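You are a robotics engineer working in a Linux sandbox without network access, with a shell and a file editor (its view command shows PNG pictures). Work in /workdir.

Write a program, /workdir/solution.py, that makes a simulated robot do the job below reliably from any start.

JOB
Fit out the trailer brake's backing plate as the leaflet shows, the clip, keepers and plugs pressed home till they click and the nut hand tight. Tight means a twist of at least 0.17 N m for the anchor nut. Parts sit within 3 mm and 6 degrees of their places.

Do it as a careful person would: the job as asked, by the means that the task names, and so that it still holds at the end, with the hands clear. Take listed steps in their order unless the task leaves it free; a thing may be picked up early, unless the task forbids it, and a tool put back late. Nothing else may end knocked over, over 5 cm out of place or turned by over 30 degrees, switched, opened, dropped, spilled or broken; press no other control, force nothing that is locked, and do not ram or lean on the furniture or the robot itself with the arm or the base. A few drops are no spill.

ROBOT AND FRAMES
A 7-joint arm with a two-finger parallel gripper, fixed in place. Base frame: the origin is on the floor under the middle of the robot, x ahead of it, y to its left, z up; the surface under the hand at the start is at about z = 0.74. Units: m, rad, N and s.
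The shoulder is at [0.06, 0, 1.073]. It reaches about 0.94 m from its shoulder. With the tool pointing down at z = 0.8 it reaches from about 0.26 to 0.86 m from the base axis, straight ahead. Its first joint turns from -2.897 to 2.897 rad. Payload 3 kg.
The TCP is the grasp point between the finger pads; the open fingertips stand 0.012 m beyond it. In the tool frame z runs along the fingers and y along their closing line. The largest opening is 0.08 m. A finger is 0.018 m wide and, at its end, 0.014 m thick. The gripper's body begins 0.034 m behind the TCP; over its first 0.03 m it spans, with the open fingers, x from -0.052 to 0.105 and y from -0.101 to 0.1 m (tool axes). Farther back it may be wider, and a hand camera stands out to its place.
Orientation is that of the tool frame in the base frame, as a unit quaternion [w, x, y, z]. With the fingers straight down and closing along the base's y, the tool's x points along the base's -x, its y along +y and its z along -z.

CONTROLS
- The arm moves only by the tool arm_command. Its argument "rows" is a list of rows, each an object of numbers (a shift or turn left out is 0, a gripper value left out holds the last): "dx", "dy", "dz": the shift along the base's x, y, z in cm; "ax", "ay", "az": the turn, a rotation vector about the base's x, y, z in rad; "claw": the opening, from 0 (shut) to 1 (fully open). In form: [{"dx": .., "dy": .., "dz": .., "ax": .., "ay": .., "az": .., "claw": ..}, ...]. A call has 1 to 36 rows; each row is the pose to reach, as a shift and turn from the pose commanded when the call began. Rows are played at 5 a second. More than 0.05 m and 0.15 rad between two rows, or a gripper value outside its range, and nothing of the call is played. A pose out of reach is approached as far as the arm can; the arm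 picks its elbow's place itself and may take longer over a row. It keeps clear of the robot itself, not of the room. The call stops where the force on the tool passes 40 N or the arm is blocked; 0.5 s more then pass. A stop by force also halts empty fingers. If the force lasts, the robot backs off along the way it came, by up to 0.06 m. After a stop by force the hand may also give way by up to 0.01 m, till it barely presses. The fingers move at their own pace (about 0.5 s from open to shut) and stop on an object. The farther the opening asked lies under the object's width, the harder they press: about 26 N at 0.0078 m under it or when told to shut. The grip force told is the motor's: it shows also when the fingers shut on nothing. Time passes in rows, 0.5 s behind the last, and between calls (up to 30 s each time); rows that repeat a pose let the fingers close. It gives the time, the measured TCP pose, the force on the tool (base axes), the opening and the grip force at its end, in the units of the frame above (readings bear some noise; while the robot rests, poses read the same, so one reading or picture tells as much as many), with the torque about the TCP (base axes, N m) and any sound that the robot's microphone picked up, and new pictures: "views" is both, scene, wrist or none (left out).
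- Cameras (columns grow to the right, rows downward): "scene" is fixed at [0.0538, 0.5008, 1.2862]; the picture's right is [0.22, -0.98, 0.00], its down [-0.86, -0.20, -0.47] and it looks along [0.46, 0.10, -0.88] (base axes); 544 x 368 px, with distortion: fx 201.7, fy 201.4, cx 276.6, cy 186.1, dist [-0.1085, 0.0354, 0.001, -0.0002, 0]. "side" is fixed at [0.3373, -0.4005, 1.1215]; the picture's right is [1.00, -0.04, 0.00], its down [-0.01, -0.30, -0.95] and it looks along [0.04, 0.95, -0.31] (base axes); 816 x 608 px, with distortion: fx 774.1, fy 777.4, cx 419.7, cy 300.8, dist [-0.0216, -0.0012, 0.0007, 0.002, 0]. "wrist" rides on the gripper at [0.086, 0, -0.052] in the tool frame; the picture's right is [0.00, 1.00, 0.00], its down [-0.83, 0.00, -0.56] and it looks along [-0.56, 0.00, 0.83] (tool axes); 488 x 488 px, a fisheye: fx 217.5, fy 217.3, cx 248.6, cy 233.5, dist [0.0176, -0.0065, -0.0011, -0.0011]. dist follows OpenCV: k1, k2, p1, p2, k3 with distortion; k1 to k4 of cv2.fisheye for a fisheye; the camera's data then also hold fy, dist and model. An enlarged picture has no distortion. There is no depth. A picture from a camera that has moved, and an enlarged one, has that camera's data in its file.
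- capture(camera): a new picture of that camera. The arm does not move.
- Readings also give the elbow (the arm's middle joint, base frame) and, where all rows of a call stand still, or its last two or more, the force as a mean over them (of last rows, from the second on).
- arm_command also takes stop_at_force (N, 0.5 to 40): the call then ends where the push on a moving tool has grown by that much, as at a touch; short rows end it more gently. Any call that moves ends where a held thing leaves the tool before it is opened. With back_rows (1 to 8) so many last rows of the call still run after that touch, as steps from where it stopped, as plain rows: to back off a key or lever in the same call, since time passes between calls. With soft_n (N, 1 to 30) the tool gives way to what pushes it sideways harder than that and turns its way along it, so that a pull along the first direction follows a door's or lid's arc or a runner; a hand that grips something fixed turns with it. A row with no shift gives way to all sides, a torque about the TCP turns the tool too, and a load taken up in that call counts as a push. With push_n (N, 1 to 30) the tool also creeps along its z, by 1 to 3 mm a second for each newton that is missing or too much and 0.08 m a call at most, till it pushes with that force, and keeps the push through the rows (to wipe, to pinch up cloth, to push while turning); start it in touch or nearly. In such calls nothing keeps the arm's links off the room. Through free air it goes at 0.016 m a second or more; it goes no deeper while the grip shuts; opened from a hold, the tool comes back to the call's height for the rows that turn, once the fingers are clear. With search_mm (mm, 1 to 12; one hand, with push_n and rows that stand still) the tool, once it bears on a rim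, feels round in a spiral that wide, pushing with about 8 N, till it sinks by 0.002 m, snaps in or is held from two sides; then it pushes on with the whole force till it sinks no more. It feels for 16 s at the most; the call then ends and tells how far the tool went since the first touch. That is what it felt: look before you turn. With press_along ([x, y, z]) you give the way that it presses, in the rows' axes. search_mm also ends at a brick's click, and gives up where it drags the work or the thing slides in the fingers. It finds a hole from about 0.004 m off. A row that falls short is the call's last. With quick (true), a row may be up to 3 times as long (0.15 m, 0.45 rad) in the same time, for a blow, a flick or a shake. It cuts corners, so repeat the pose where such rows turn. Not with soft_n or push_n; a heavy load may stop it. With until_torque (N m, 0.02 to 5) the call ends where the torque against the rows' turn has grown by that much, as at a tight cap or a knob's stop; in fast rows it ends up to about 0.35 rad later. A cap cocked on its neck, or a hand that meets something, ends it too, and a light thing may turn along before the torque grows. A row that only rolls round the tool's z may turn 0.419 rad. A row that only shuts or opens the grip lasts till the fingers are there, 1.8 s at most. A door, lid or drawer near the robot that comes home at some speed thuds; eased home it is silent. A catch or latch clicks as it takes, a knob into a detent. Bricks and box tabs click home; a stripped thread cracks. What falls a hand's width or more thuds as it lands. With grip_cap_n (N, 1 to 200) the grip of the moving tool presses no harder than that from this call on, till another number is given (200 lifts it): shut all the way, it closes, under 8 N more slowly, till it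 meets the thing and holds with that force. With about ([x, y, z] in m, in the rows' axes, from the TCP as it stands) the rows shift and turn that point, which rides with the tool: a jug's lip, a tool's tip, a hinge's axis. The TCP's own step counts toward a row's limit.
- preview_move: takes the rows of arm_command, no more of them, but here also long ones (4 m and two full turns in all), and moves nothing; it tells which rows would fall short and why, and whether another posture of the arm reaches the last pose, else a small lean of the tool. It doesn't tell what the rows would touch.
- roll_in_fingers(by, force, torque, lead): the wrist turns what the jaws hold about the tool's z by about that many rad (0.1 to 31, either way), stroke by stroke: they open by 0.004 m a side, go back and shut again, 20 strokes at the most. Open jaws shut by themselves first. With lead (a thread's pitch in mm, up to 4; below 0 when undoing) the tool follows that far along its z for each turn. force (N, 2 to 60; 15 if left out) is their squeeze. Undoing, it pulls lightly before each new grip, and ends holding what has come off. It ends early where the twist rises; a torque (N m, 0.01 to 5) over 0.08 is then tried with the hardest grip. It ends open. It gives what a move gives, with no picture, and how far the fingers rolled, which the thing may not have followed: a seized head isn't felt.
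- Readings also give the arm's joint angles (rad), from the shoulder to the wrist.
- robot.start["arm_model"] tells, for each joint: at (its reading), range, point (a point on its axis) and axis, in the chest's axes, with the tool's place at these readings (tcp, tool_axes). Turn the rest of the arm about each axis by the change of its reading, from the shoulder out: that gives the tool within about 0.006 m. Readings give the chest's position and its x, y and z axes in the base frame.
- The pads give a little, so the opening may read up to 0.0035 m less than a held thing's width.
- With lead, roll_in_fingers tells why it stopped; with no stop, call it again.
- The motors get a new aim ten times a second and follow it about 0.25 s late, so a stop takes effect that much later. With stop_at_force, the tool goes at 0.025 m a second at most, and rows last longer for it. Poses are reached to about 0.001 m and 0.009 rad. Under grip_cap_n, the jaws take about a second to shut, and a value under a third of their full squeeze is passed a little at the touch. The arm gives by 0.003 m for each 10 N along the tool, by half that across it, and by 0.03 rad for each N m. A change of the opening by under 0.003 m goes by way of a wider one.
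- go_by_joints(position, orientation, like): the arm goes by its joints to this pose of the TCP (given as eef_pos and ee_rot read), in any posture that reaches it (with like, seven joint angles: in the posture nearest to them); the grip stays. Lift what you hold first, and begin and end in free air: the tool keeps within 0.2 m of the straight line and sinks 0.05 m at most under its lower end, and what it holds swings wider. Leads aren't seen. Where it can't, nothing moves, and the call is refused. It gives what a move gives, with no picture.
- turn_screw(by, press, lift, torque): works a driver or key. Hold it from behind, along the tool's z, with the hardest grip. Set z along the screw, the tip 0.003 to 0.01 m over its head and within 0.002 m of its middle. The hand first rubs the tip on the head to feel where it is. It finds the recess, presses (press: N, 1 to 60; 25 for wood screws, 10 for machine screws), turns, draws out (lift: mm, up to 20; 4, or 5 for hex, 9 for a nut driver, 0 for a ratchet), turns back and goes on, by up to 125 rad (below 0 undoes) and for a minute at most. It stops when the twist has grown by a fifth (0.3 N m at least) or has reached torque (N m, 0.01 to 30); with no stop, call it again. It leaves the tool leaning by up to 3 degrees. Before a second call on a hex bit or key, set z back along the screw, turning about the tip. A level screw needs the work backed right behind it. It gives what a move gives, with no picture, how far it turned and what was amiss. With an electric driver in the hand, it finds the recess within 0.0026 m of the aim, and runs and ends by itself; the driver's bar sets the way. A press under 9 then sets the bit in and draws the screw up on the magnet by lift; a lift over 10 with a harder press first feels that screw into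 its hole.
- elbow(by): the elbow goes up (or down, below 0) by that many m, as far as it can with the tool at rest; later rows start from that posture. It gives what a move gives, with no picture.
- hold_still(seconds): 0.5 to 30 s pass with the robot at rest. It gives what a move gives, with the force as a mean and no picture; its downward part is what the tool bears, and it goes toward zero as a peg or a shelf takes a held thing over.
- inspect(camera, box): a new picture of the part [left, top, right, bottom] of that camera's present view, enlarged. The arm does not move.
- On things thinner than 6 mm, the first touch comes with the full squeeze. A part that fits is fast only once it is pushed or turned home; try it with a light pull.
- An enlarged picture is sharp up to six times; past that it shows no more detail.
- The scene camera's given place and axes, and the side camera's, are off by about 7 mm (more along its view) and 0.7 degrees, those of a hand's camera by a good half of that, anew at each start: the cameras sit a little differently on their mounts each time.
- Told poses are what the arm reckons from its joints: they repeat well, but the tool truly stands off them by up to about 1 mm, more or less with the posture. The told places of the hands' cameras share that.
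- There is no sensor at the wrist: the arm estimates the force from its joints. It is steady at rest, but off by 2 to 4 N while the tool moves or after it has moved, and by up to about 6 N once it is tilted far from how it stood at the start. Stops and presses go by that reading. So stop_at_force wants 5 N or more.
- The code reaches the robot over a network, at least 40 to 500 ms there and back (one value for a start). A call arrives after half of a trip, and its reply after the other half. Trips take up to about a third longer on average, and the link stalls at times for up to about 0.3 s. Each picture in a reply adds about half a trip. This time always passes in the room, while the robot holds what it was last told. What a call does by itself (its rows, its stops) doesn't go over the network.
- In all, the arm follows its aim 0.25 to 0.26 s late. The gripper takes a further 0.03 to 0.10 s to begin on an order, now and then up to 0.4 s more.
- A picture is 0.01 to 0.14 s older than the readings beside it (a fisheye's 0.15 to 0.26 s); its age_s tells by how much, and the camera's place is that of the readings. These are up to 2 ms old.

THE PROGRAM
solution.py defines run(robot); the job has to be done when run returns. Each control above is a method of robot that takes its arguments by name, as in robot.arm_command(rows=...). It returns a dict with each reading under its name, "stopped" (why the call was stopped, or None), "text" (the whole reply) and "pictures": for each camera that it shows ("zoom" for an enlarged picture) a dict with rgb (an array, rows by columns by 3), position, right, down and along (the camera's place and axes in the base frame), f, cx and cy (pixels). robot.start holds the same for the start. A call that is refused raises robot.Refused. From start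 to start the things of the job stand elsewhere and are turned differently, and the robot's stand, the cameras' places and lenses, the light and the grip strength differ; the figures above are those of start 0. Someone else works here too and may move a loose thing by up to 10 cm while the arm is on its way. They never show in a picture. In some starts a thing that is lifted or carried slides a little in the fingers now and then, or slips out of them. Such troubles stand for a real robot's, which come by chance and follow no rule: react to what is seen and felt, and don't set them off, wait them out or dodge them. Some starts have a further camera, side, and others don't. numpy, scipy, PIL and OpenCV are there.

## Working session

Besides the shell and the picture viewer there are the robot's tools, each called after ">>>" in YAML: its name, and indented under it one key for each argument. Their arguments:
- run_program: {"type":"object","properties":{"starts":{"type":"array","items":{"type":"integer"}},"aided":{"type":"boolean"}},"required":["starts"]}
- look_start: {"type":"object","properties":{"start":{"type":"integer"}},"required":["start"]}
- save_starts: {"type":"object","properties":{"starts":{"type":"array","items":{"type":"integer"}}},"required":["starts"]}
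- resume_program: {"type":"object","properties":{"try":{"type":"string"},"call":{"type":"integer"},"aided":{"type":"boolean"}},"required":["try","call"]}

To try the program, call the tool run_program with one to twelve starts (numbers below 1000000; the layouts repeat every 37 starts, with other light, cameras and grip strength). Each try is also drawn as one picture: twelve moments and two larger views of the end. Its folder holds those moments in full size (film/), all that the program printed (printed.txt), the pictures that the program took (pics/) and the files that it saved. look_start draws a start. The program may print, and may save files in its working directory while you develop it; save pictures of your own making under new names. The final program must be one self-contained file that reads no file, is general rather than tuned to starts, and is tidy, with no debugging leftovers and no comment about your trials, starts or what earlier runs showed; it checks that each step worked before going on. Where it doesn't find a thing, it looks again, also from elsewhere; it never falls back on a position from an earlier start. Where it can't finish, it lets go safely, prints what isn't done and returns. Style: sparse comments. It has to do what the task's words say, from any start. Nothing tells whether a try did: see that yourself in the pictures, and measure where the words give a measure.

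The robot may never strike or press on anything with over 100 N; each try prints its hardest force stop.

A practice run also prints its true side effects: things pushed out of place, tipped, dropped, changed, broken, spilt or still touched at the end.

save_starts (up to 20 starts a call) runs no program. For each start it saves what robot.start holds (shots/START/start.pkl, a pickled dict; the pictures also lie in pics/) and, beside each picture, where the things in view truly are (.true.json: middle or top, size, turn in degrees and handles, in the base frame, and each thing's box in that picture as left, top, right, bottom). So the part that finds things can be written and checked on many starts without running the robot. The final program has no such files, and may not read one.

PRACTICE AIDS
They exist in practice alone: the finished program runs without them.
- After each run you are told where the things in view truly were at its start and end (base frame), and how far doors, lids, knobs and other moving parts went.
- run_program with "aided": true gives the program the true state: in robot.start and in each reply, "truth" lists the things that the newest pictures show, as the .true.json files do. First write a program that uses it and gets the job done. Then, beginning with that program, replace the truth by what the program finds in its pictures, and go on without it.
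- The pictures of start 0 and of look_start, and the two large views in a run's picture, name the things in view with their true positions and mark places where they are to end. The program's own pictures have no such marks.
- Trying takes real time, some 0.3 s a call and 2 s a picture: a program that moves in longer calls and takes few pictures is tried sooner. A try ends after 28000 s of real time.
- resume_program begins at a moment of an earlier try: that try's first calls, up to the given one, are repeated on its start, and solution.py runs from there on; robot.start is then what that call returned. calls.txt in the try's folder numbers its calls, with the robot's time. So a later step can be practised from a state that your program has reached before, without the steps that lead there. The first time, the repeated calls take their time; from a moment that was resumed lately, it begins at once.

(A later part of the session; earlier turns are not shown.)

View /workdir/tmp/s.png

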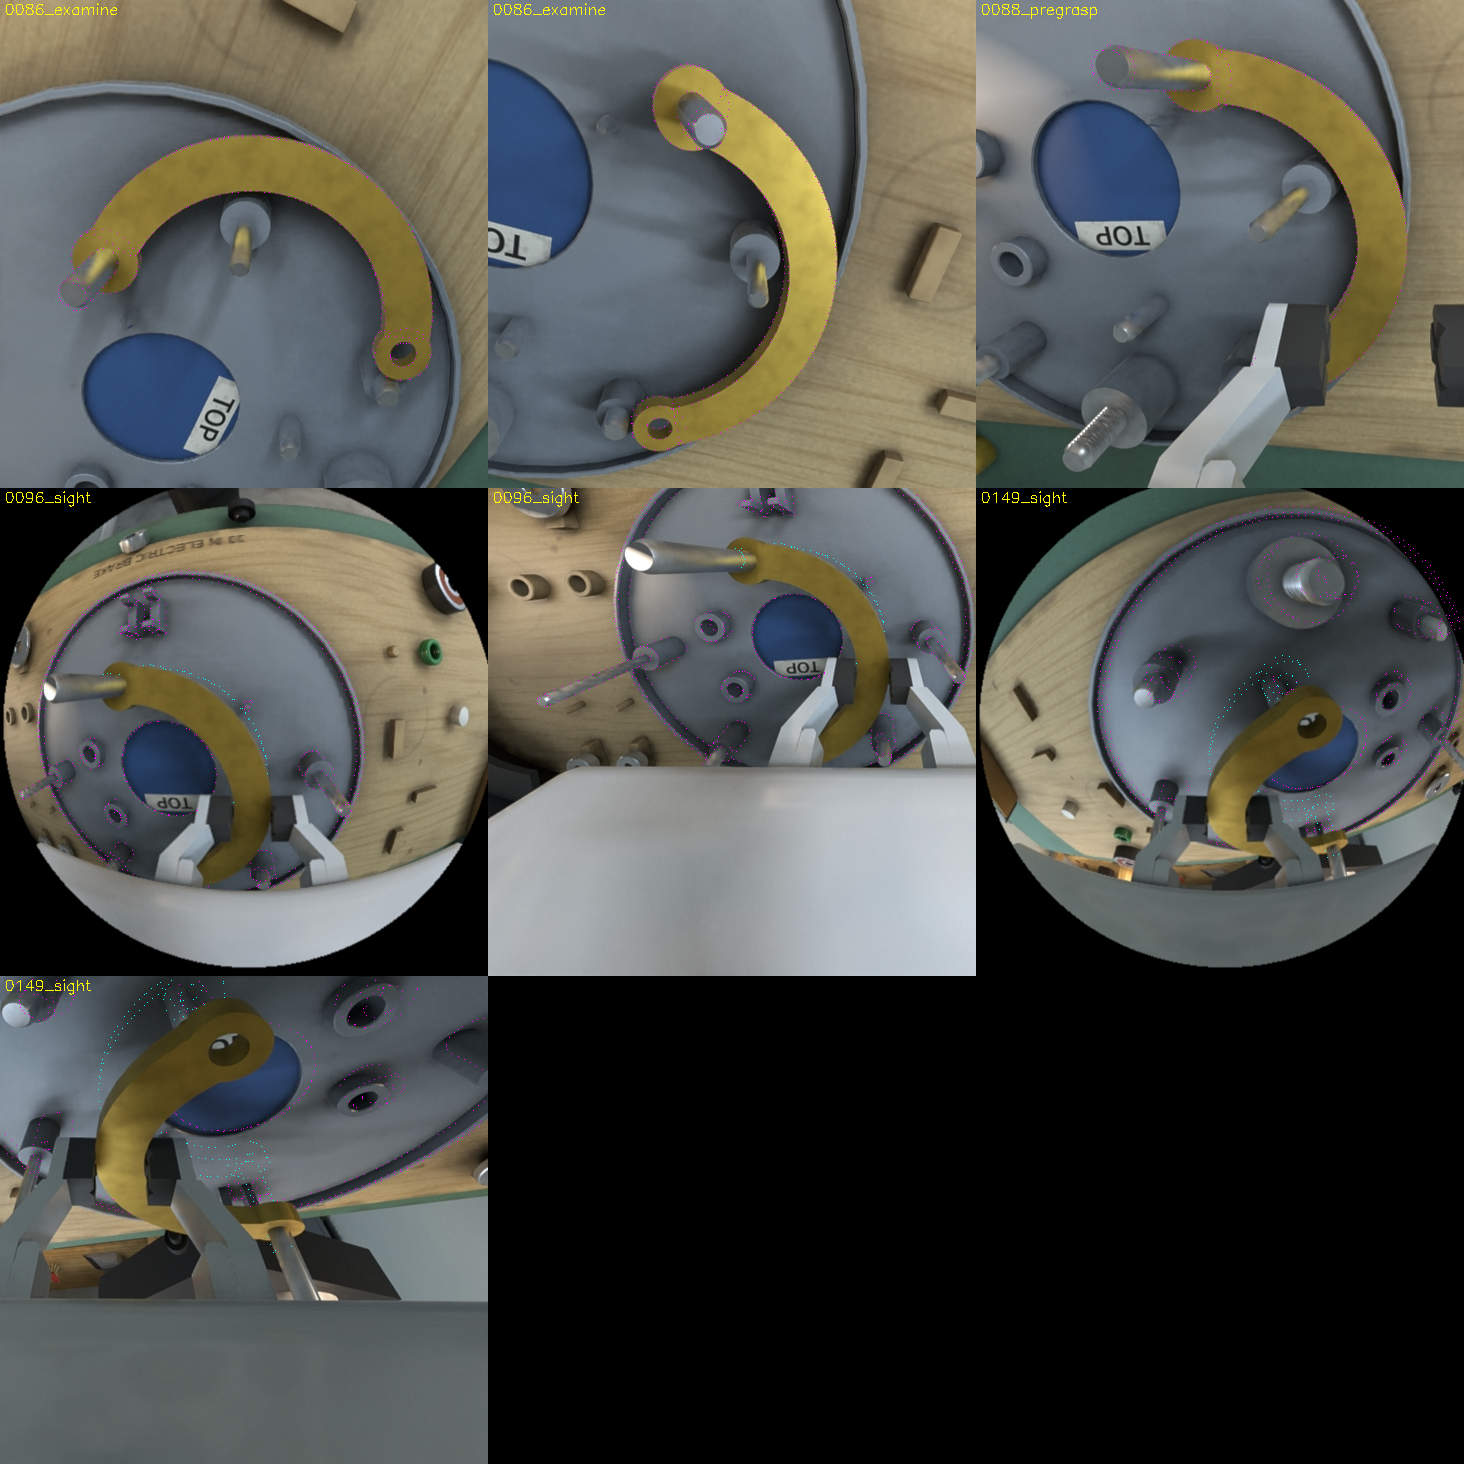

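```bash
cd /workdir && ls && wc -l src/*.py && cat src/f_job.py
```

```text
__pycache__
all.txt
ba.py
base.py
build.py
data0.pkl
dev.py
devrun.py
ed.py
final.py
fitbig.py
fitplate.py
fitplate2.py
fitplate3.py
fitsmall.py
lst.py
mont.py
pfit.py
pics
runs
shots
show.py
solution.py
src
start0
stub.py
summ.py
t1.py
t10.py
t11.py
t12.py
t13.py
t14.py
t15.py
t16.py
t17.py
t18.py
t19.py
t2.py
t3.py
t4.py
t5.py
t6.py
t7.py
t8.py
t9.py
tcal.py
tmp
x0.npy
x0b.npy
   394 src/a_geo.py
   169 src/b_models.py
   196 src/c_arm.py
   549 src/d_see.py
   406 src/e_plan.py
   597 src/f_job.py
  2311 total


# ---------------------------------------------------------------- the job

class Step:
    """A part's place on the plate or the lever, and the heights above it (mm) at which it meets its pins."""

    def __init__(self, name, at, height, entries, fastening=None):
        self.kind, self.fastening, self.on_lever = KINDS[name], fastening, at == POST
        self.place = pose(np.r_[at, height] * MM, rot(np.pi / 2 * Y) if name == "adjuster" else None)
        self.entries = np.array(entries) * MM


STEPS = ([Step("lever", (0, 0), 0, (24.1, 14)), Step("green spring", POST, 14.1, (43,)),
          Step("magnet", POST, 30.2, (30.8,)), Step("clip", POST, 47.8, (10,), "press"),
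          Step("brown shoe", (0, 0), 0, (39.7, 11.7)), Step("grey shoe", (0, 0), 0, (39.7, 11.7))]
         + [Step("plug", at, 10.25, (7.1,), "press") for at in SOCKETS] + [Step("adjuster", CRADLE, 18, (13.4, 6.7))]
         + [Step("seat", at, 24.6, (36.3,)) for at in HOLD_PINS]
         + [Step("red spring", at, 38.8, (30.2,)) for at in HOLD_PINS]
         + [Step("keeper", at, 55.6, (8,), "press") for at in HOLD_PINS]
         + [Step("washer", STUD, 23.8, (19.6,)), Step("nut", STUD, 31.2, (16.6,), "screw")])

PLATE_LEVEL = 0.74 + TABLE_TO_PLATE
STANDOFF = 0.045
TOUCH = 7
NUT_LEAD, NUT_TORQUE = 1.3, 0.32


class Stuck(Exception):
    """The job can't go on."""


class Job:
    def __init__(self, robot):
        self.robot, self.arm = robot, Arm(robot)
        self.bench = self.planner = None
        self.held = self.hold = self.width = None
        self.lever = np.eye(4)
        self.surveys, self.mislaid = 0, False

    # ------------------------------------------------------------ getting about

    def outline(self):
        """Points on the hand and on what it holds."""
        hand = hand_points(FULLY_OPEN, 0.04, 0)[0]
        return hand if self.held is None else np.vstack([hand, apply(self.hold, self.held.kind.sparse)])

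    def travel(self, T, claw=None):
        """Goes to T over the top of everything. True if the arm got there."""
        arm, points, obstacles = self.arm, self.outline(), Obstacles(self.bench, self.held)
        if self.held is None:
            arm.raise_elbow()

        def lowest(P):
            return P[2, 3] + (points @ P[2, :3]).min() - self.bench.plate[2, 3]

        def raised(P, level):
            return arm.within_reach(shifted(P, (level - lowest(P)) * Z)) if lowest(P) < level else P

        for level in np.arange(0.075, 0.34, 0.025):
            corners = [raised(arm.aim, level), raised(T, level)]
            way = arm.route(corners, 0.025, 0.15)
            way = way[next(k for k, P in enumerate(way) if P is corners[0]):]
            if all(lowest(P) > 0.06 and obstacles.depth(P, points, 3) < -0.005 for P in way):
                break
        corners = [P for P in corners if P is not arm.aim and P is not T]
        if arm.go(*corners, T, rest=1, claw=claw):
            return True
        log("travel failed", arm.stopped)  # dev
        if "left the tool" not in str(arm.stopped):
            self.planner.failed.append(T)
        return False

    def slide(self, T, zones=(0,), force=TOUCH):
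        """Goes straight to T till something is touched, slowly at these distances from T."""
        start = self.arm.aim
        way = difference(start, T)
        left, poses = norm(way[:3]), []
        while left > 0:
            left = max(0, left - (1 * MM if any(-3 * MM < left - zone < 4.5 * MM for zone in zones) else 3.5 * MM))
            poses.append(nudged(T, way * left / norm(way[:3])))
        return self.arm.play(poses, touching=True, stop_at_force=force)

    def back_out(self, distance=STANDOFF):
        self.arm.go(*(shifted(self.arm.aim, d * way_out(self.arm.aim)) for d in (min(0.01, distance / 2), distance)),
                    step=0.012, rest=1)

    # ------------------------------------------------------------ looking

    def find_plate(self):
        arm = self.arm
        for toward, out in ((0.65, 0.5), (0.3, 0.55), (1.0, 0.55), (0.65, 0.62), (-0.2, 0.5), (1.5, 0.5)):
            arm.go(pose(arm.shoulder * [1, 1, 0] + out * heading(toward) + 1.08 * Z,
                        attitude(toward, 0.3 * heading(toward + np.pi / 2))), rest=1)
            found = blue_centre(arm.picture(), PLATE_LEVEL - 3 * MM)
            if found is None:
                continue
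            plate = pose(np.r_[found[0][:2], PLATE_LEVEL], rot((found[1] - np.pi / 2) * Z))
            views = []
            for yaw, tilt, distance, slant in ((-1.5, 0, 0.27, 0.35), (-0.6, 0.3, 0.25, 0.1), (0.4, 0, 0.26, 0.45),
                                               (1.4, -0.25, 0.3, 0.55), (2.2, 0.2, 0.26, 0.15), (3.1, 0, 0.27, 0.35)):
                T = viewpoint(plate[:3, 3], distance, slant, bearing(plate[:3, 3] - arm.shoulder) + yaw, tilt)
                arm.go(arm.within_reach(T), rest=1)
                views.append(arm.picture(apply(plate, [0.135 * heading(a) for a in np.arange(8) * np.pi / 4])))
            stages = ([(PLATE_CENTRE, r) for r in (30, 16, 8, 4)] + [(PLATE_ROUGHLY, r) for r in (8, 5, 3)]
                      + [(PLATE, r) for r in (5, 4, 3, 2, 2)])
            plate, mount_error = fit_plate_and_mount(views, plate, np.eye(4), stages)
            if np.mean([support(view, PLATE, plate)[0] for view in views]) > 0.5:
                arm.mount_error, arm.white = mount_error, plate_grey(views, plate)
                return plate, views
        raise Stuck("the backing plate was not found")

    def sweep(self, plate, along, across):
        """Pictures of the whole bench from a row of places."""
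        arm, views = self.arm, []
        for u in along + np.linspace(-0.37, 0.43, 5):
            options = [viewpoint(apply(plate, [u, across, TABLE]), 0.35, slant, bearing(-plate[:3, 0]), tilt)
                       for slant, tilt in ((0.1, 0.25), (0.2, 0.1), (0.3, 0), (0.45, -0.15), (0, 0.4), (-0.2, 0.5))]
            T = next((T for T in options if arm.reaches(T, 0.01)), arm.within_reach(options[0]))
            if self.bench:
                self.travel(T, FULLY_OPEN)
            else:
                arm.go(T, rest=1)
            views.append(arm.picture())
            for vs in ((-0.25, 0.04), (0.0, 0.29)):
                views.append(arm.picture(apply(plate, [(u + du, v, TABLE) for du in (-0.12, 0.12) for v in vs])))
        return views

    def get_bearings(self):
        plate, close = self.find_plate()
        views = self.sweep(plate, 0, 0)
        plate, self.arm.mount_error = fit_plate_and_mount(close + [v for v in views[3:12] if v.dist is None], plate,
                                                          self.arm.mount_error, [(PLATE, r) for r in (3, 2, 2)])
        for view in views:
            view.cam = view.told @ self.arm.mount_error
        self.bench = Bench(plate)
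        self.planner = Planner(self.arm, self.bench)
        leaflet = find_leaflet(self.bench, views)
        if leaflet is not None:
            self.bench.add_leaflet(leaflet)
        take_stock(self.bench, views)
        log("plate", plate[:3, 3] / MM, difference(self.arm.mount_error, np.eye(4)) / MM, leaflet is not None)  # dev
        log_stock(self.bench)  # dev

    def search_plate(self, kind):
        """Looks for a part that has fallen among the fitted ones."""
        arm, bench, views = self.arm, self.bench, []
        rim = apply(bench.plate, [PLATE_RADIUS * heading(a) + 0.02 * Z for a in np.arange(8) * np.pi / 4])
        for turn in (-2.1, 0, 2.1):
            over = apply(bench.plate, 0.045 * heading(turn + self.surveys))
            options = [viewpoint(over, 0.27, 0, bearing(over - arm.shoulder) + yaw, tilt)
                       for tilt in (0.3, 0.2, 0.45) for yaw in (0, 3.1, 1.5, -1.5)]
            if self.travel(next((T for T in options if arm.reaches(T, 0.01)), arm.within_reach(options[0])), FULLY_OPEN):
                views.append(arm.picture(rim))
        keep("plate", views, self, kind.name)  # dev
        found = []
        for part in find_on_plate(bench, views, kind):
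            log("on plate", bench.local(part.centre) / MM, tilt_of(part.T), part.quality)  # dev
            bench.parts.append(part)
            if self.examine(part):
                bench.parts.remove(part)
                found.append(part)
                if part.quality > 0.6:
                    break
        bench.parts += sorted(found, key=lambda part: -part.quality)[:1]

    def survey(self, kind):
        """Takes stock anew, and searches the plate as well if a part of this kind is missing."""
        self.surveys, self.mislaid = self.surveys + 1, False
        along, across = ((0.07, 0.04), (0, 0), (-0.07, -0.08))[self.surveys % 3]
        views = self.sweep(self.bench.plate, along, across)
        keep("survey", views, self)  # dev
        take_stock(self.bench, views)
        for part in [p for p in self.bench.parts if p.kind is kind and not p.confirmed and p.quality < 0.65]:
            self.examine(part)
        if self.bench.missing(kind):
            self.search_plate(kind)
        log_stock(self.bench)  # dev

    def viewpoints(self, part):
        """Two tool poses from which a part shows well, from different sides."""
        arm, kind, centre = self.arm, part.kind, part.centre
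        obstacles, hand = Obstacles(self.bench), self.outline()
        others = Obstacles(self.bench, part)
        marks = apply(part.T, kind.sparse[::12]) + 3 * MM * Z
        usual = 0.55 - 2 * kind.radius
        options = []
        for yaw, slant, tilt, farther in itertools.product(np.radians(np.arange(0, 360, 20)), (0, 0.25, -0.3),
                                                           (0, -0.25, -0.5, 0.25), (1, 1.35)):
            distance = farther * (0.17 + 0.8 * kind.radius)
            T = viewpoint(centre, distance, usual + slant, yaw, tilt)
            if -0.1 < usual + slant + tilt < 0.85 - kind.radius / distance and arm.reaches(T, 0.012):
                eye = arm.camera(T)[:3, 3]
                sight = self.bench.local(marks[:, None] + np.linspace(0.02, 0.6, 40)[:, None] * (eye - marks)[:, None])
                blocked = (others.heights[cells(sight)] > sight[..., 2]).any(1).mean()
                sway, roll = arm.posture(T)[2:]
                options.append((2 * blocked + 0.5 * abs(tilt) + abs(slant) + farther + 0.2 * abs(sway), roll,
                                unit(eye - centre), T))
        chosen, roll, first = [], arm.roll, None
        for _ in range(2):
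            options.sort(key=lambda o: o[0] + 0.07 * abs(o[1] - roll) + (
                0 if first is None else 3 * max(0, 1.3 * usual - angle_between(o[2], first))))
            for _, roll, first, T in options:
                if obstacles.depth(T, hand, 3) < -0.008:
                    chosen.append(T)
                    break
        return chosen

    def picture_of(self, part, margin):
        view = self.arm.picture(apply(part.T, part.kind.sparse), margin)
        view.blockers = self.bench.blockers(part.centre, part)
        return view

    def examine(self, part):
        """Looks closely at a part and corrects its kind and pose. Gives the pictures, or None if it isn't there."""
        views = [self.picture_of(part, 0.016) for T in self.viewpoints(part) if self.travel(T, FULLY_OPEN)]
        self.bench.parts.remove(part)
        names = next(names for names in RIVALS if part.kind.name in names)
        kinds = [part.kind] + [KINDS[name] for name in names if name != part.kind.name and KINDS[name].count > sum(
            p.kind.name == name and (p.fitted or p.confirmed) for p in self.bench.parts)
            and not self.bench.on_plate(part.centre, 0.01)]
        if not views:
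            return None
        results = [recognise(self.bench, views, kind, part.centre, 0.008, fine=True) for kind in kinds]
        found = max(results, key=lambda found: found.quality + 0.02 * (found.kind is part.kind))
        keep("examine", views, self, part.kind.name, part.T, found.kind.name, found.T)  # dev
        log("examine", part.kind.name, [(r.kind.name, round(r.quality, 2)) for r in results], "moved",  # dev
            (found.centre - part.centre) / MM, "tilt", tilt_of(found.T), "gap", self.bench.gap(found.kind, found.T) / MM)  # dev
        if found.quality < self.bench.convincing(found):
            return None
        part.kind, part.T, part.quality, part.confirmed = found.kind, found.T, found.quality, True
        self.bench.parts.append(part)
        return views

    def find(self, kind):
        """A loose part of this kind and close pictures of it."""
        bench = self.bench
        if abs(self.arm.twist) > 1.7:
            toward = bearing(bench.plate[:3, 3] - self.arm.shoulder)
            if self.travel(pose(self.arm.shoulder + 0.52 * heading(toward) - 0.06 * Z, attitude(toward + 0.8))):
                self.arm.untwist()
                log("untwisted", self.arm.twist)  # dev
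        for look in range(4):
            if look or self.mislaid:
                self.survey(kind)
            loose = [p for p in bench.parts if p.kind is kind and not p.fitted]
            loose.sort(key=lambda p: norm(p.centre - self.arm.shoulder) + 0.2 * p.tries - 0.5 * bench.on_plate(p.centre))
            for part in loose:
                views = self.examine(part)
                if not views:
                    break
                if part.kind is kind:
                    return part, views
        raise Stuck(f"no {kind.name} was found")

    # ------------------------------------------------------------ taking up and setting down

    def take(self, part, views, reach):
        """Grasps a part. True if it is between the fingers."""
        arm, kind = self.arm, part.kind
        T = part.T @ reach.before
        if not self.travel(shifted(T, STANDOFF * way_out(T)), reach.opening):
            self.planner.failed.append(T)
            return False
        view = self.picture_of(part, 0.008)
        fit = polish([view], kind, part.T, [0.002] * 3 + [0.0005] * 3, 0.4 * kind.scale)
        quality = Judge(self.bench, view, kind, part.centre, 0).rate(fit)
        astray = norm(np.cross(fit[:3, 3] - part.T[:3, 3], unit(part.centre - view.cam[:3, 3])))
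        keep("pregrasp", [view], self, kind.name, part.T, fit)  # dev
        log("pregrasp", round(quality, 2), "shift", (fit[:3, 3] - part.T[:3, 3]) / MM, "astray", astray / MM,  # dev
            "tool tilt", tilt_of(T @ FLIPPED), "hold", inv(reach.after)[:3, 3] / MM, "open", reach.opening / MM)  # dev
< truncated lines 331-360 >
...)
        if self.held and arm.opening < max(self.width - 12 * MM, 1.5 * MM):
            log("lost", self.held.kind.name, self.bench.local(arm.at[:3, 3]) / MM)  # dev
            self.bench.parts.remove(self.held)
            self.held, self.mislaid = None, True
        return self.held is not None

    def look_in_hand(self, also=()):
        """Measures how the part sits in the fingers. Gives the picture, or None if the part is gone."""
        if not self.still_held():
            return None
        arm, part, kind = self.arm, self.held, self.held.kind
        view = arm.picture(np.vstack([apply(arm.at @ self.hold, kind.sparse), *also]), 0.009)
        view.hand = hand_shape(self.width + 1.5 * MM), view.tool
        part.T, quality = find_in_hand(self.bench, view, kind, self.hold)
        keep("in hand", [view], self, kind.name, view.tool @ self.hold, part.T)  # dev
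        log("in hand", round(quality, 2), difference(inv(view.tool) @ part.T, self.hold) / MM, arm.opening / MM)  # dev
        self.hold = inv(view.tool) @ part.T
        return view

    def let_go(self, opening):
        part, self.held = self.held, None
        part.T = self.arm.at @ self.hold
        self.arm.grip(max(opening, self.arm.opening + 6.3 * MM * (self.arm.squeeze > 5)))
        self.back_out()
        return part

    def leave(self, opening):
        """Lets the held part go on the table."""
        part = self.let_go(opening)
        rest = at_rest(part.kind, part.T)
        part.T, part.confirmed = shifted(rest, -self.bench.gap(part.kind, rest) * Z), False

    def draw(self, reach, T, lift):
        """Draws the grasped part along to T, so low that it can't fall."""
        arm, level = self.arm, self.arm.at[2, 3]
        arm.go(shifted(arm.aim, lift * Z), step=0.004)
        arm.aim = arm.at
        arrived = self.slide(shifted(T, (level + lift - T[2, 3]) * Z), (), 15)
        self.slide(shifted(arm.aim, ((T[2, 3] if arrived else level) - arm.aim[2, 3]) * Z), force=10)
        log("drawn", lift / MM, difference(arm.at, T) / MM, arm.stopped, arm.opening / MM)  # dev
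        if self.still_held():
            self.hold = inv(reach.before)
            self.leave(reach.opening)

    def shove(self, part):
        """Moves a part that can't be grasped to a freer place, with the shut fingers."""
        arm, plan = self.arm, self.planner.shoving(part)
        log("nudge", plan and (plan[1], self.bench.plate[:3, :3].T @ plan[2] / MM, tilt_of(plan[0] @ FLIPPED)))  # dev
        if plan is None:
            return
        T, pressing, shift = plan
        self.planner.failed.append(T)
        if self.travel(shifted(T, 0.025 * Z), 0):
            arm.home_in(shifted(T, 0.02 * Z))
            self.slide(shifted(T, -2.5 * MM * pressing * Z), (2.5 * MM * pressing,), 9)
            log("nudge down", difference(arm.at, T) / MM, arm.stopped)  # dev
            if arm.at[2, 3] < T[2, 3] + 2.5 * MM:
                self.slide(shifted(arm.aim, shift + 3 * MM * unit(shift)), (), 15)
                log("nudge along", difference(arm.at, T) / MM, arm.stopped)  # dev
                part.T = shifted(part.T, unit(shift) * max(0, unit(shift) @ (arm.at[:3, 3] - T[:3, 3]) - 3 * MM))
                part.T, part.confirmed = shifted(part.T, -max(0, self.bench.gap(part.kind, part.T)) * Z), False
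            self.back_out()

    def set_down(self):
        """Sets the held part down on a free spot, as near upright as the grasp allows."""
        arm, part, planner = self.arm, self.held, self.planner
        obstacles = Obstacles(self.bench, part)
        for allowed in (4 * MM, 8 * MM, 15 * MM, 30 * MM):
            spots = planner.free_spots(obstacles, part.kind, part.centre)
            _, T, opening = planner.laying(obstacles, spots, part.kind, inv(self.hold), self.width)
            if T is None and spots:
                T, opening = pose(spots[0], attitude(bearing(spots[0] - arm.shoulder))), self.width + 8 * MM
                T = shifted(T, (obstacles.depth(T, self.outline()) + 0.5 * MM) * Z)
            if T is None:
                break
            log("set down", self.bench.local(T[:3, 3]) / MM, "tool", tilt_of(T @ FLIPPED), "part", tilt_of(T @ self.hold))  # dev
            arrived = self.travel(shifted(T, 0.025 * Z))
            if not self.still_held():
                return
            if arrived:
                arm.aim = arm.at
                self.slide(shifted(T, -0.7 * MM * Z), (1.5 * MM,))
                log("  down", difference(arm.at, T) / MM, arm.stopped)  # dev
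                if arm.at[2, 3] < T[2, 3] + allowed:
                    self.leave(opening)
                    return
            planner.failed.append(T)
        raise Stuck(f"the {part.kind.name} could not be set down")

    # ------------------------------------------------------------ fitting

    def goal(self, step, plate=None):
        plate = self.bench.plate if plate is None else plate
        return plate @ (self.lever if step.on_lever else np.eye(4)) @ step.place

    def sight_goal(self, step, views):
        """The step's place as these pictures show it."""
        lever = KINDS["lever"]
        fitted = [p for p in self.bench.parts if p.fitted or p is self.held]
        for view in views:
            view.blockers = [(p.kind.shape, p.T) for p in fitted]
        plate = self.bench.plate
        sigma = [1 * MM] * 3 + [0.002, 0.002, 0.003]
        plate = refine(views[:1], PLATE, plate, (4, 3, 2), sigma)
        plate = refine(views, PLATE, plate, (6, 4, 3), sigma, self.bench.plate)
        if step.on_lever:
            for view in views:
                view.blockers = [(p.kind.shape, p.T) for p in fitted if p.kind is not lever] + [(PLATE_FITTINGS, plate)]
            sigma = [0.5 * MM, 0.5 * MM, 0.02 * MM, 0.0002, 0.0002, 0.008]
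            self.lever = inv(plate) @ refine(views, lever.shape, plate @ self.lever, (8, 5, 3, 3), sigma)
        keep("sight", views, self, plate)  # dev
        log("sight", difference(plate, self.bench.plate) / MM,  # dev
            *(["post", apply(self.lever, np.r_[POST, 0] * MM) / MM] if step.on_lever else []))  # dev
        return self.goal(step, plate)

    def plan_placing(self, step):
        """The tool's pose for letting go in the step's place, the opening, and how far the part then drops."""
        part, goal = self.held, self.goal(step)
        obstacles = self.planner.around_goal(part, goal)
        for early in (0, 1 * MM, 2.5 * MM):
            _, T, opening = self.planner.placing(obstacles, part.kind, shifted(goal, early * Z), inv(self.hold), self.width)
            if T is not None:
                return shifted(T, -early * Z), opening, early
        return None

    def lower(self, step, T, early):
        """Slides the held part down over its pins. True if it got far enough for what follows."""
        arm, entry = self.arm, step.entries[0]
        enough = {"press": entry - 1.5 * MM, "screw": entry - 2.5 * MM, None: early + 2.5 * MM}[step.fastening]
        before = np.inf
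        for force in (TOUCH, 11, 11, 11):
            arm.aim = arm.at
            self.slide(shifted(T, (early or -1 * MM) * Z), np.r_[step.entries + 1 * MM - early, 1 * MM], force)
            short = arm.at[2, 3] - T[2, 3]
            log("inserted", difference(arm.at, T) / MM, arm.stopped, arm.force)  # dev
            if short < enough or short > before - 1.5 * MM or not self.still_held():
                break
            before = short
        return short < enough

    def feel_for_hole(self, T):
        """Rubs the held part round on its pin till it sinks. Gives T, shifted to where it did."""
        arm = self.arm
        arm.play([arm.aim] * 2, touching=True, push_n=8, search_mm=4, press_along=[0, 0, -1])
        arm.aim = arm.at
        log("felt", difference(arm.at, T) / MM, arm.stopped, arm.force)  # dev
        return shifted(T, (arm.at[:3, 3] - T[:3, 3]) * [1, 1, 0])

    def press_home(self, T):
        """Pushes the held part down till it clicks."""
        arm = self.arm
        for depth, force in ((6 * MM, 24), (10 * MM, 34)):
            if not arm.clicked:
                self.slide(shifted(T, -depth * Z), np.arange(4) * 0.005, force)
                log("pressed", force, difference(arm.at, T) / MM, arm.stopped, arm.force, arm.clicked)  # dev
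                arm.go(arm.at)
        return arm.clicked

    def insert(self, step):
        """Brings the held part into its place. Gives the tool's pose for that place and the opening, or None."""
        arm, entry = self.arm, step.entries[0]
        for attempt in range(4):
            plan = self.plan_placing(step)
            if plan is None:
                return None
            T, opening, early = plan
            hover = shifted(T, (entry + 7 * MM) * Z)
            if attempt and norm(difference(hover, arm.aim)) < 0.1:
                arrived = arm.go(hover, step=0.01, rest=1)
            else:
                arrived = self.travel(hover)
            before = self.hold
            close = self.look_in_hand([self.goal(step)[:3, 3] + entry * Z] * step.kind.round)
            if close is None:
                return None
            if not arrived:
                self.planner.failed.append(T)
            if not arrived or norm(difference(self.hold, before) * [1, 1, 1, 0.03, 0.03, 0.03]) > 3 * MM:
                continue
            wide = arm.picture()
            wide.hand = close.hand
            T = matched(step.kind, self.sight_goal(step, [wide, close]), T @ self.hold) @ inv(self.hold)
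            arm.home_in(shifted(T, (entry + 3 * MM) * Z))
            log("aligned", difference(arm.at, shifted(T, (entry + 3 * MM) * Z)) / MM, "early", early)  # dev
            if not self.still_held():
                return None
            arm.clicked = False
            down = self.lower(step, T, early)
            if not down and attempt and self.still_held():
                T = self.feel_for_hole(T)
                down = self.lower(step, T, early)
            if down and (step.fastening != "press" or self.press_home(T)):
                return (T, opening) if self.still_held() else None
            if not self.still_held():
                return None
            self.slide(shifted(arm.at, (T[2, 3] + entry + 7 * MM - arm.at[2, 3]) * Z), (), 14)
            if down and arm.stopped and arm.at[2, 3] < T[2, 3] + 1.5 * MM:
                return T, opening
        return None

    def screw_down(self, T):
        """Turns the nut down till it is tight. A nut that is tight from the first stroke isn't felt, so it is eased off."""
        arm = self.arm
        for by, force in ((15, 15), (15, 15), (25, 15), (-2, 40), (25, 25), (-2, 40), (25, 25)):
            arm.read(self.robot.roll_in_fingers(by=by, force=force, lead=np.sign(by).item() * NUT_LEAD, torque=NUT_TORQUE))
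            arm.aim = arm.at
            log("rolled", by, difference(arm.at, T) / MM, arm.stopped)  # dev
            if by > 0 and "torque asked" in str(arm.stopped):
                return True
            if arm.at[2, 3] < T[2, 3] - 4 * MM:
                break
        return False

    def seen_in_place(self, part, step):
        """Whether a picture shows the part that was let go in its place."""
        kind, goal = part.kind, self.goal(step)
        part.T = matched(kind, goal, part.T)
        view = self.picture_of(part, 0.012)
        judge, sharp = Judge(self.bench, view, kind, part.centre, 0), 0.4 * kind.scale
        fits = [polish([view], kind, part.T @ spun(spin), [1 * MM] * 3 + [0.01, 0.01, 0.01 + 0.1 * kind.round], sharp)
                for spin in ((0, 0.26, 0.52, 0.78) if kind.name == "nut" else (0,))]
        fit = max(fits, key=judge.rate)
        edges = support(view.facing(part.centre, 1.3 * kind.radius, sharp), kind.shape, fit)[0]
        keep("check", [view], self, kind.name, part.T, fit)  # dev
        log("check", round(judge.rate(fit), 2), round(edges, 2), difference(fit, part.T) / MM)  # dev
        return judge.rate(fit) + edges > 0.68 and sits_at(kind, goal, fit)

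    def attempt(self, step, part, views):
        """Takes a part, and fits it or sets it down more handily. True once it is fitted."""
        if step.fastening is None and sits_at(step.kind, self.goal(step), part.T):
            return True
        reach = self.planner.direct(part, self.goal(step))
        direct = reach is not None
        reach = reach or self.planner.indirect(part)
        drawable = reach and not (direct or part.kind.round or self.bench.on_plate(part.centre, 0.05))
        way = drawable and self.planner.drawing(part, reach)
        if reach is None or not self.take(part, views, reach):
            log("no take", reach is not None)  # dev
            part.tries += 1
            if reach is None and part.tries == 1:
                self.mislaid = True
            elif reach is None:
                self.shove(part)
            return False
        if way:
            self.draw(reach, *way)
            return False
        seated = self.insert(step) if self.lift() and direct else None
        if seated is None:
            if self.still_held():
                self.set_down()
            return False
        T, opening = seated
        tight = step.fastening != "screw" or self.screw_down(T)
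        self.let_go(opening)
        if not tight:
            raise Stuck("the nut did not come tight")
        in_place = step.fastening == "press" or self.seen_in_place(part, step)
        if step.fastening == "screw" and not in_place:
            if not any(self.travel(view, FULLY_OPEN) and self.seen_in_place(part, step) for view in self.viewpoints(part)):
                raise Stuck("the nut is tight, but was not seen on its seat")
            return True
        return in_place

    def fit(self, step):
        for _ in range(12):
            part, views = self.find(step.kind)
            if self.attempt(step, part, views):
                part.T, part.fitted = matched(step.kind, self.goal(step), part.T), True
                self.bench.build_on(self.bench.local(apply(part.T, step.kind.cloud)))
                return
        raise Stuck(f"the {step.kind.name} could not be fitted")

    def withdraw(self):
        """Sets down what is held and takes the hand clear."""
        arm = self.arm
        if self.still_held():
            self.set_down()
        if self.bench:
            over = apply(self.bench.plate, [0, -0.16, 0.26])
            self.travel(pose(over, attitude(yaw_and_lean(arm.aim[:3, :3])[0])), FULLY_OPEN)


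def run(robot):
    job, left = Job(robot), list(STEPS)
    try:
        job.get_bearings()
        while left:
            job.fit(left[0])
            left.pop(0)
    except (Stuck, robot.Refused) as trouble:
        print(f"Stopped: {trouble}. Not done: {', '.join(step.kind.name for step in left)}.")
    try:
        job.withdraw()
    except (Stuck, robot.Refused) as trouble:
        print(f"The hand is not clear: {trouble}.")
```

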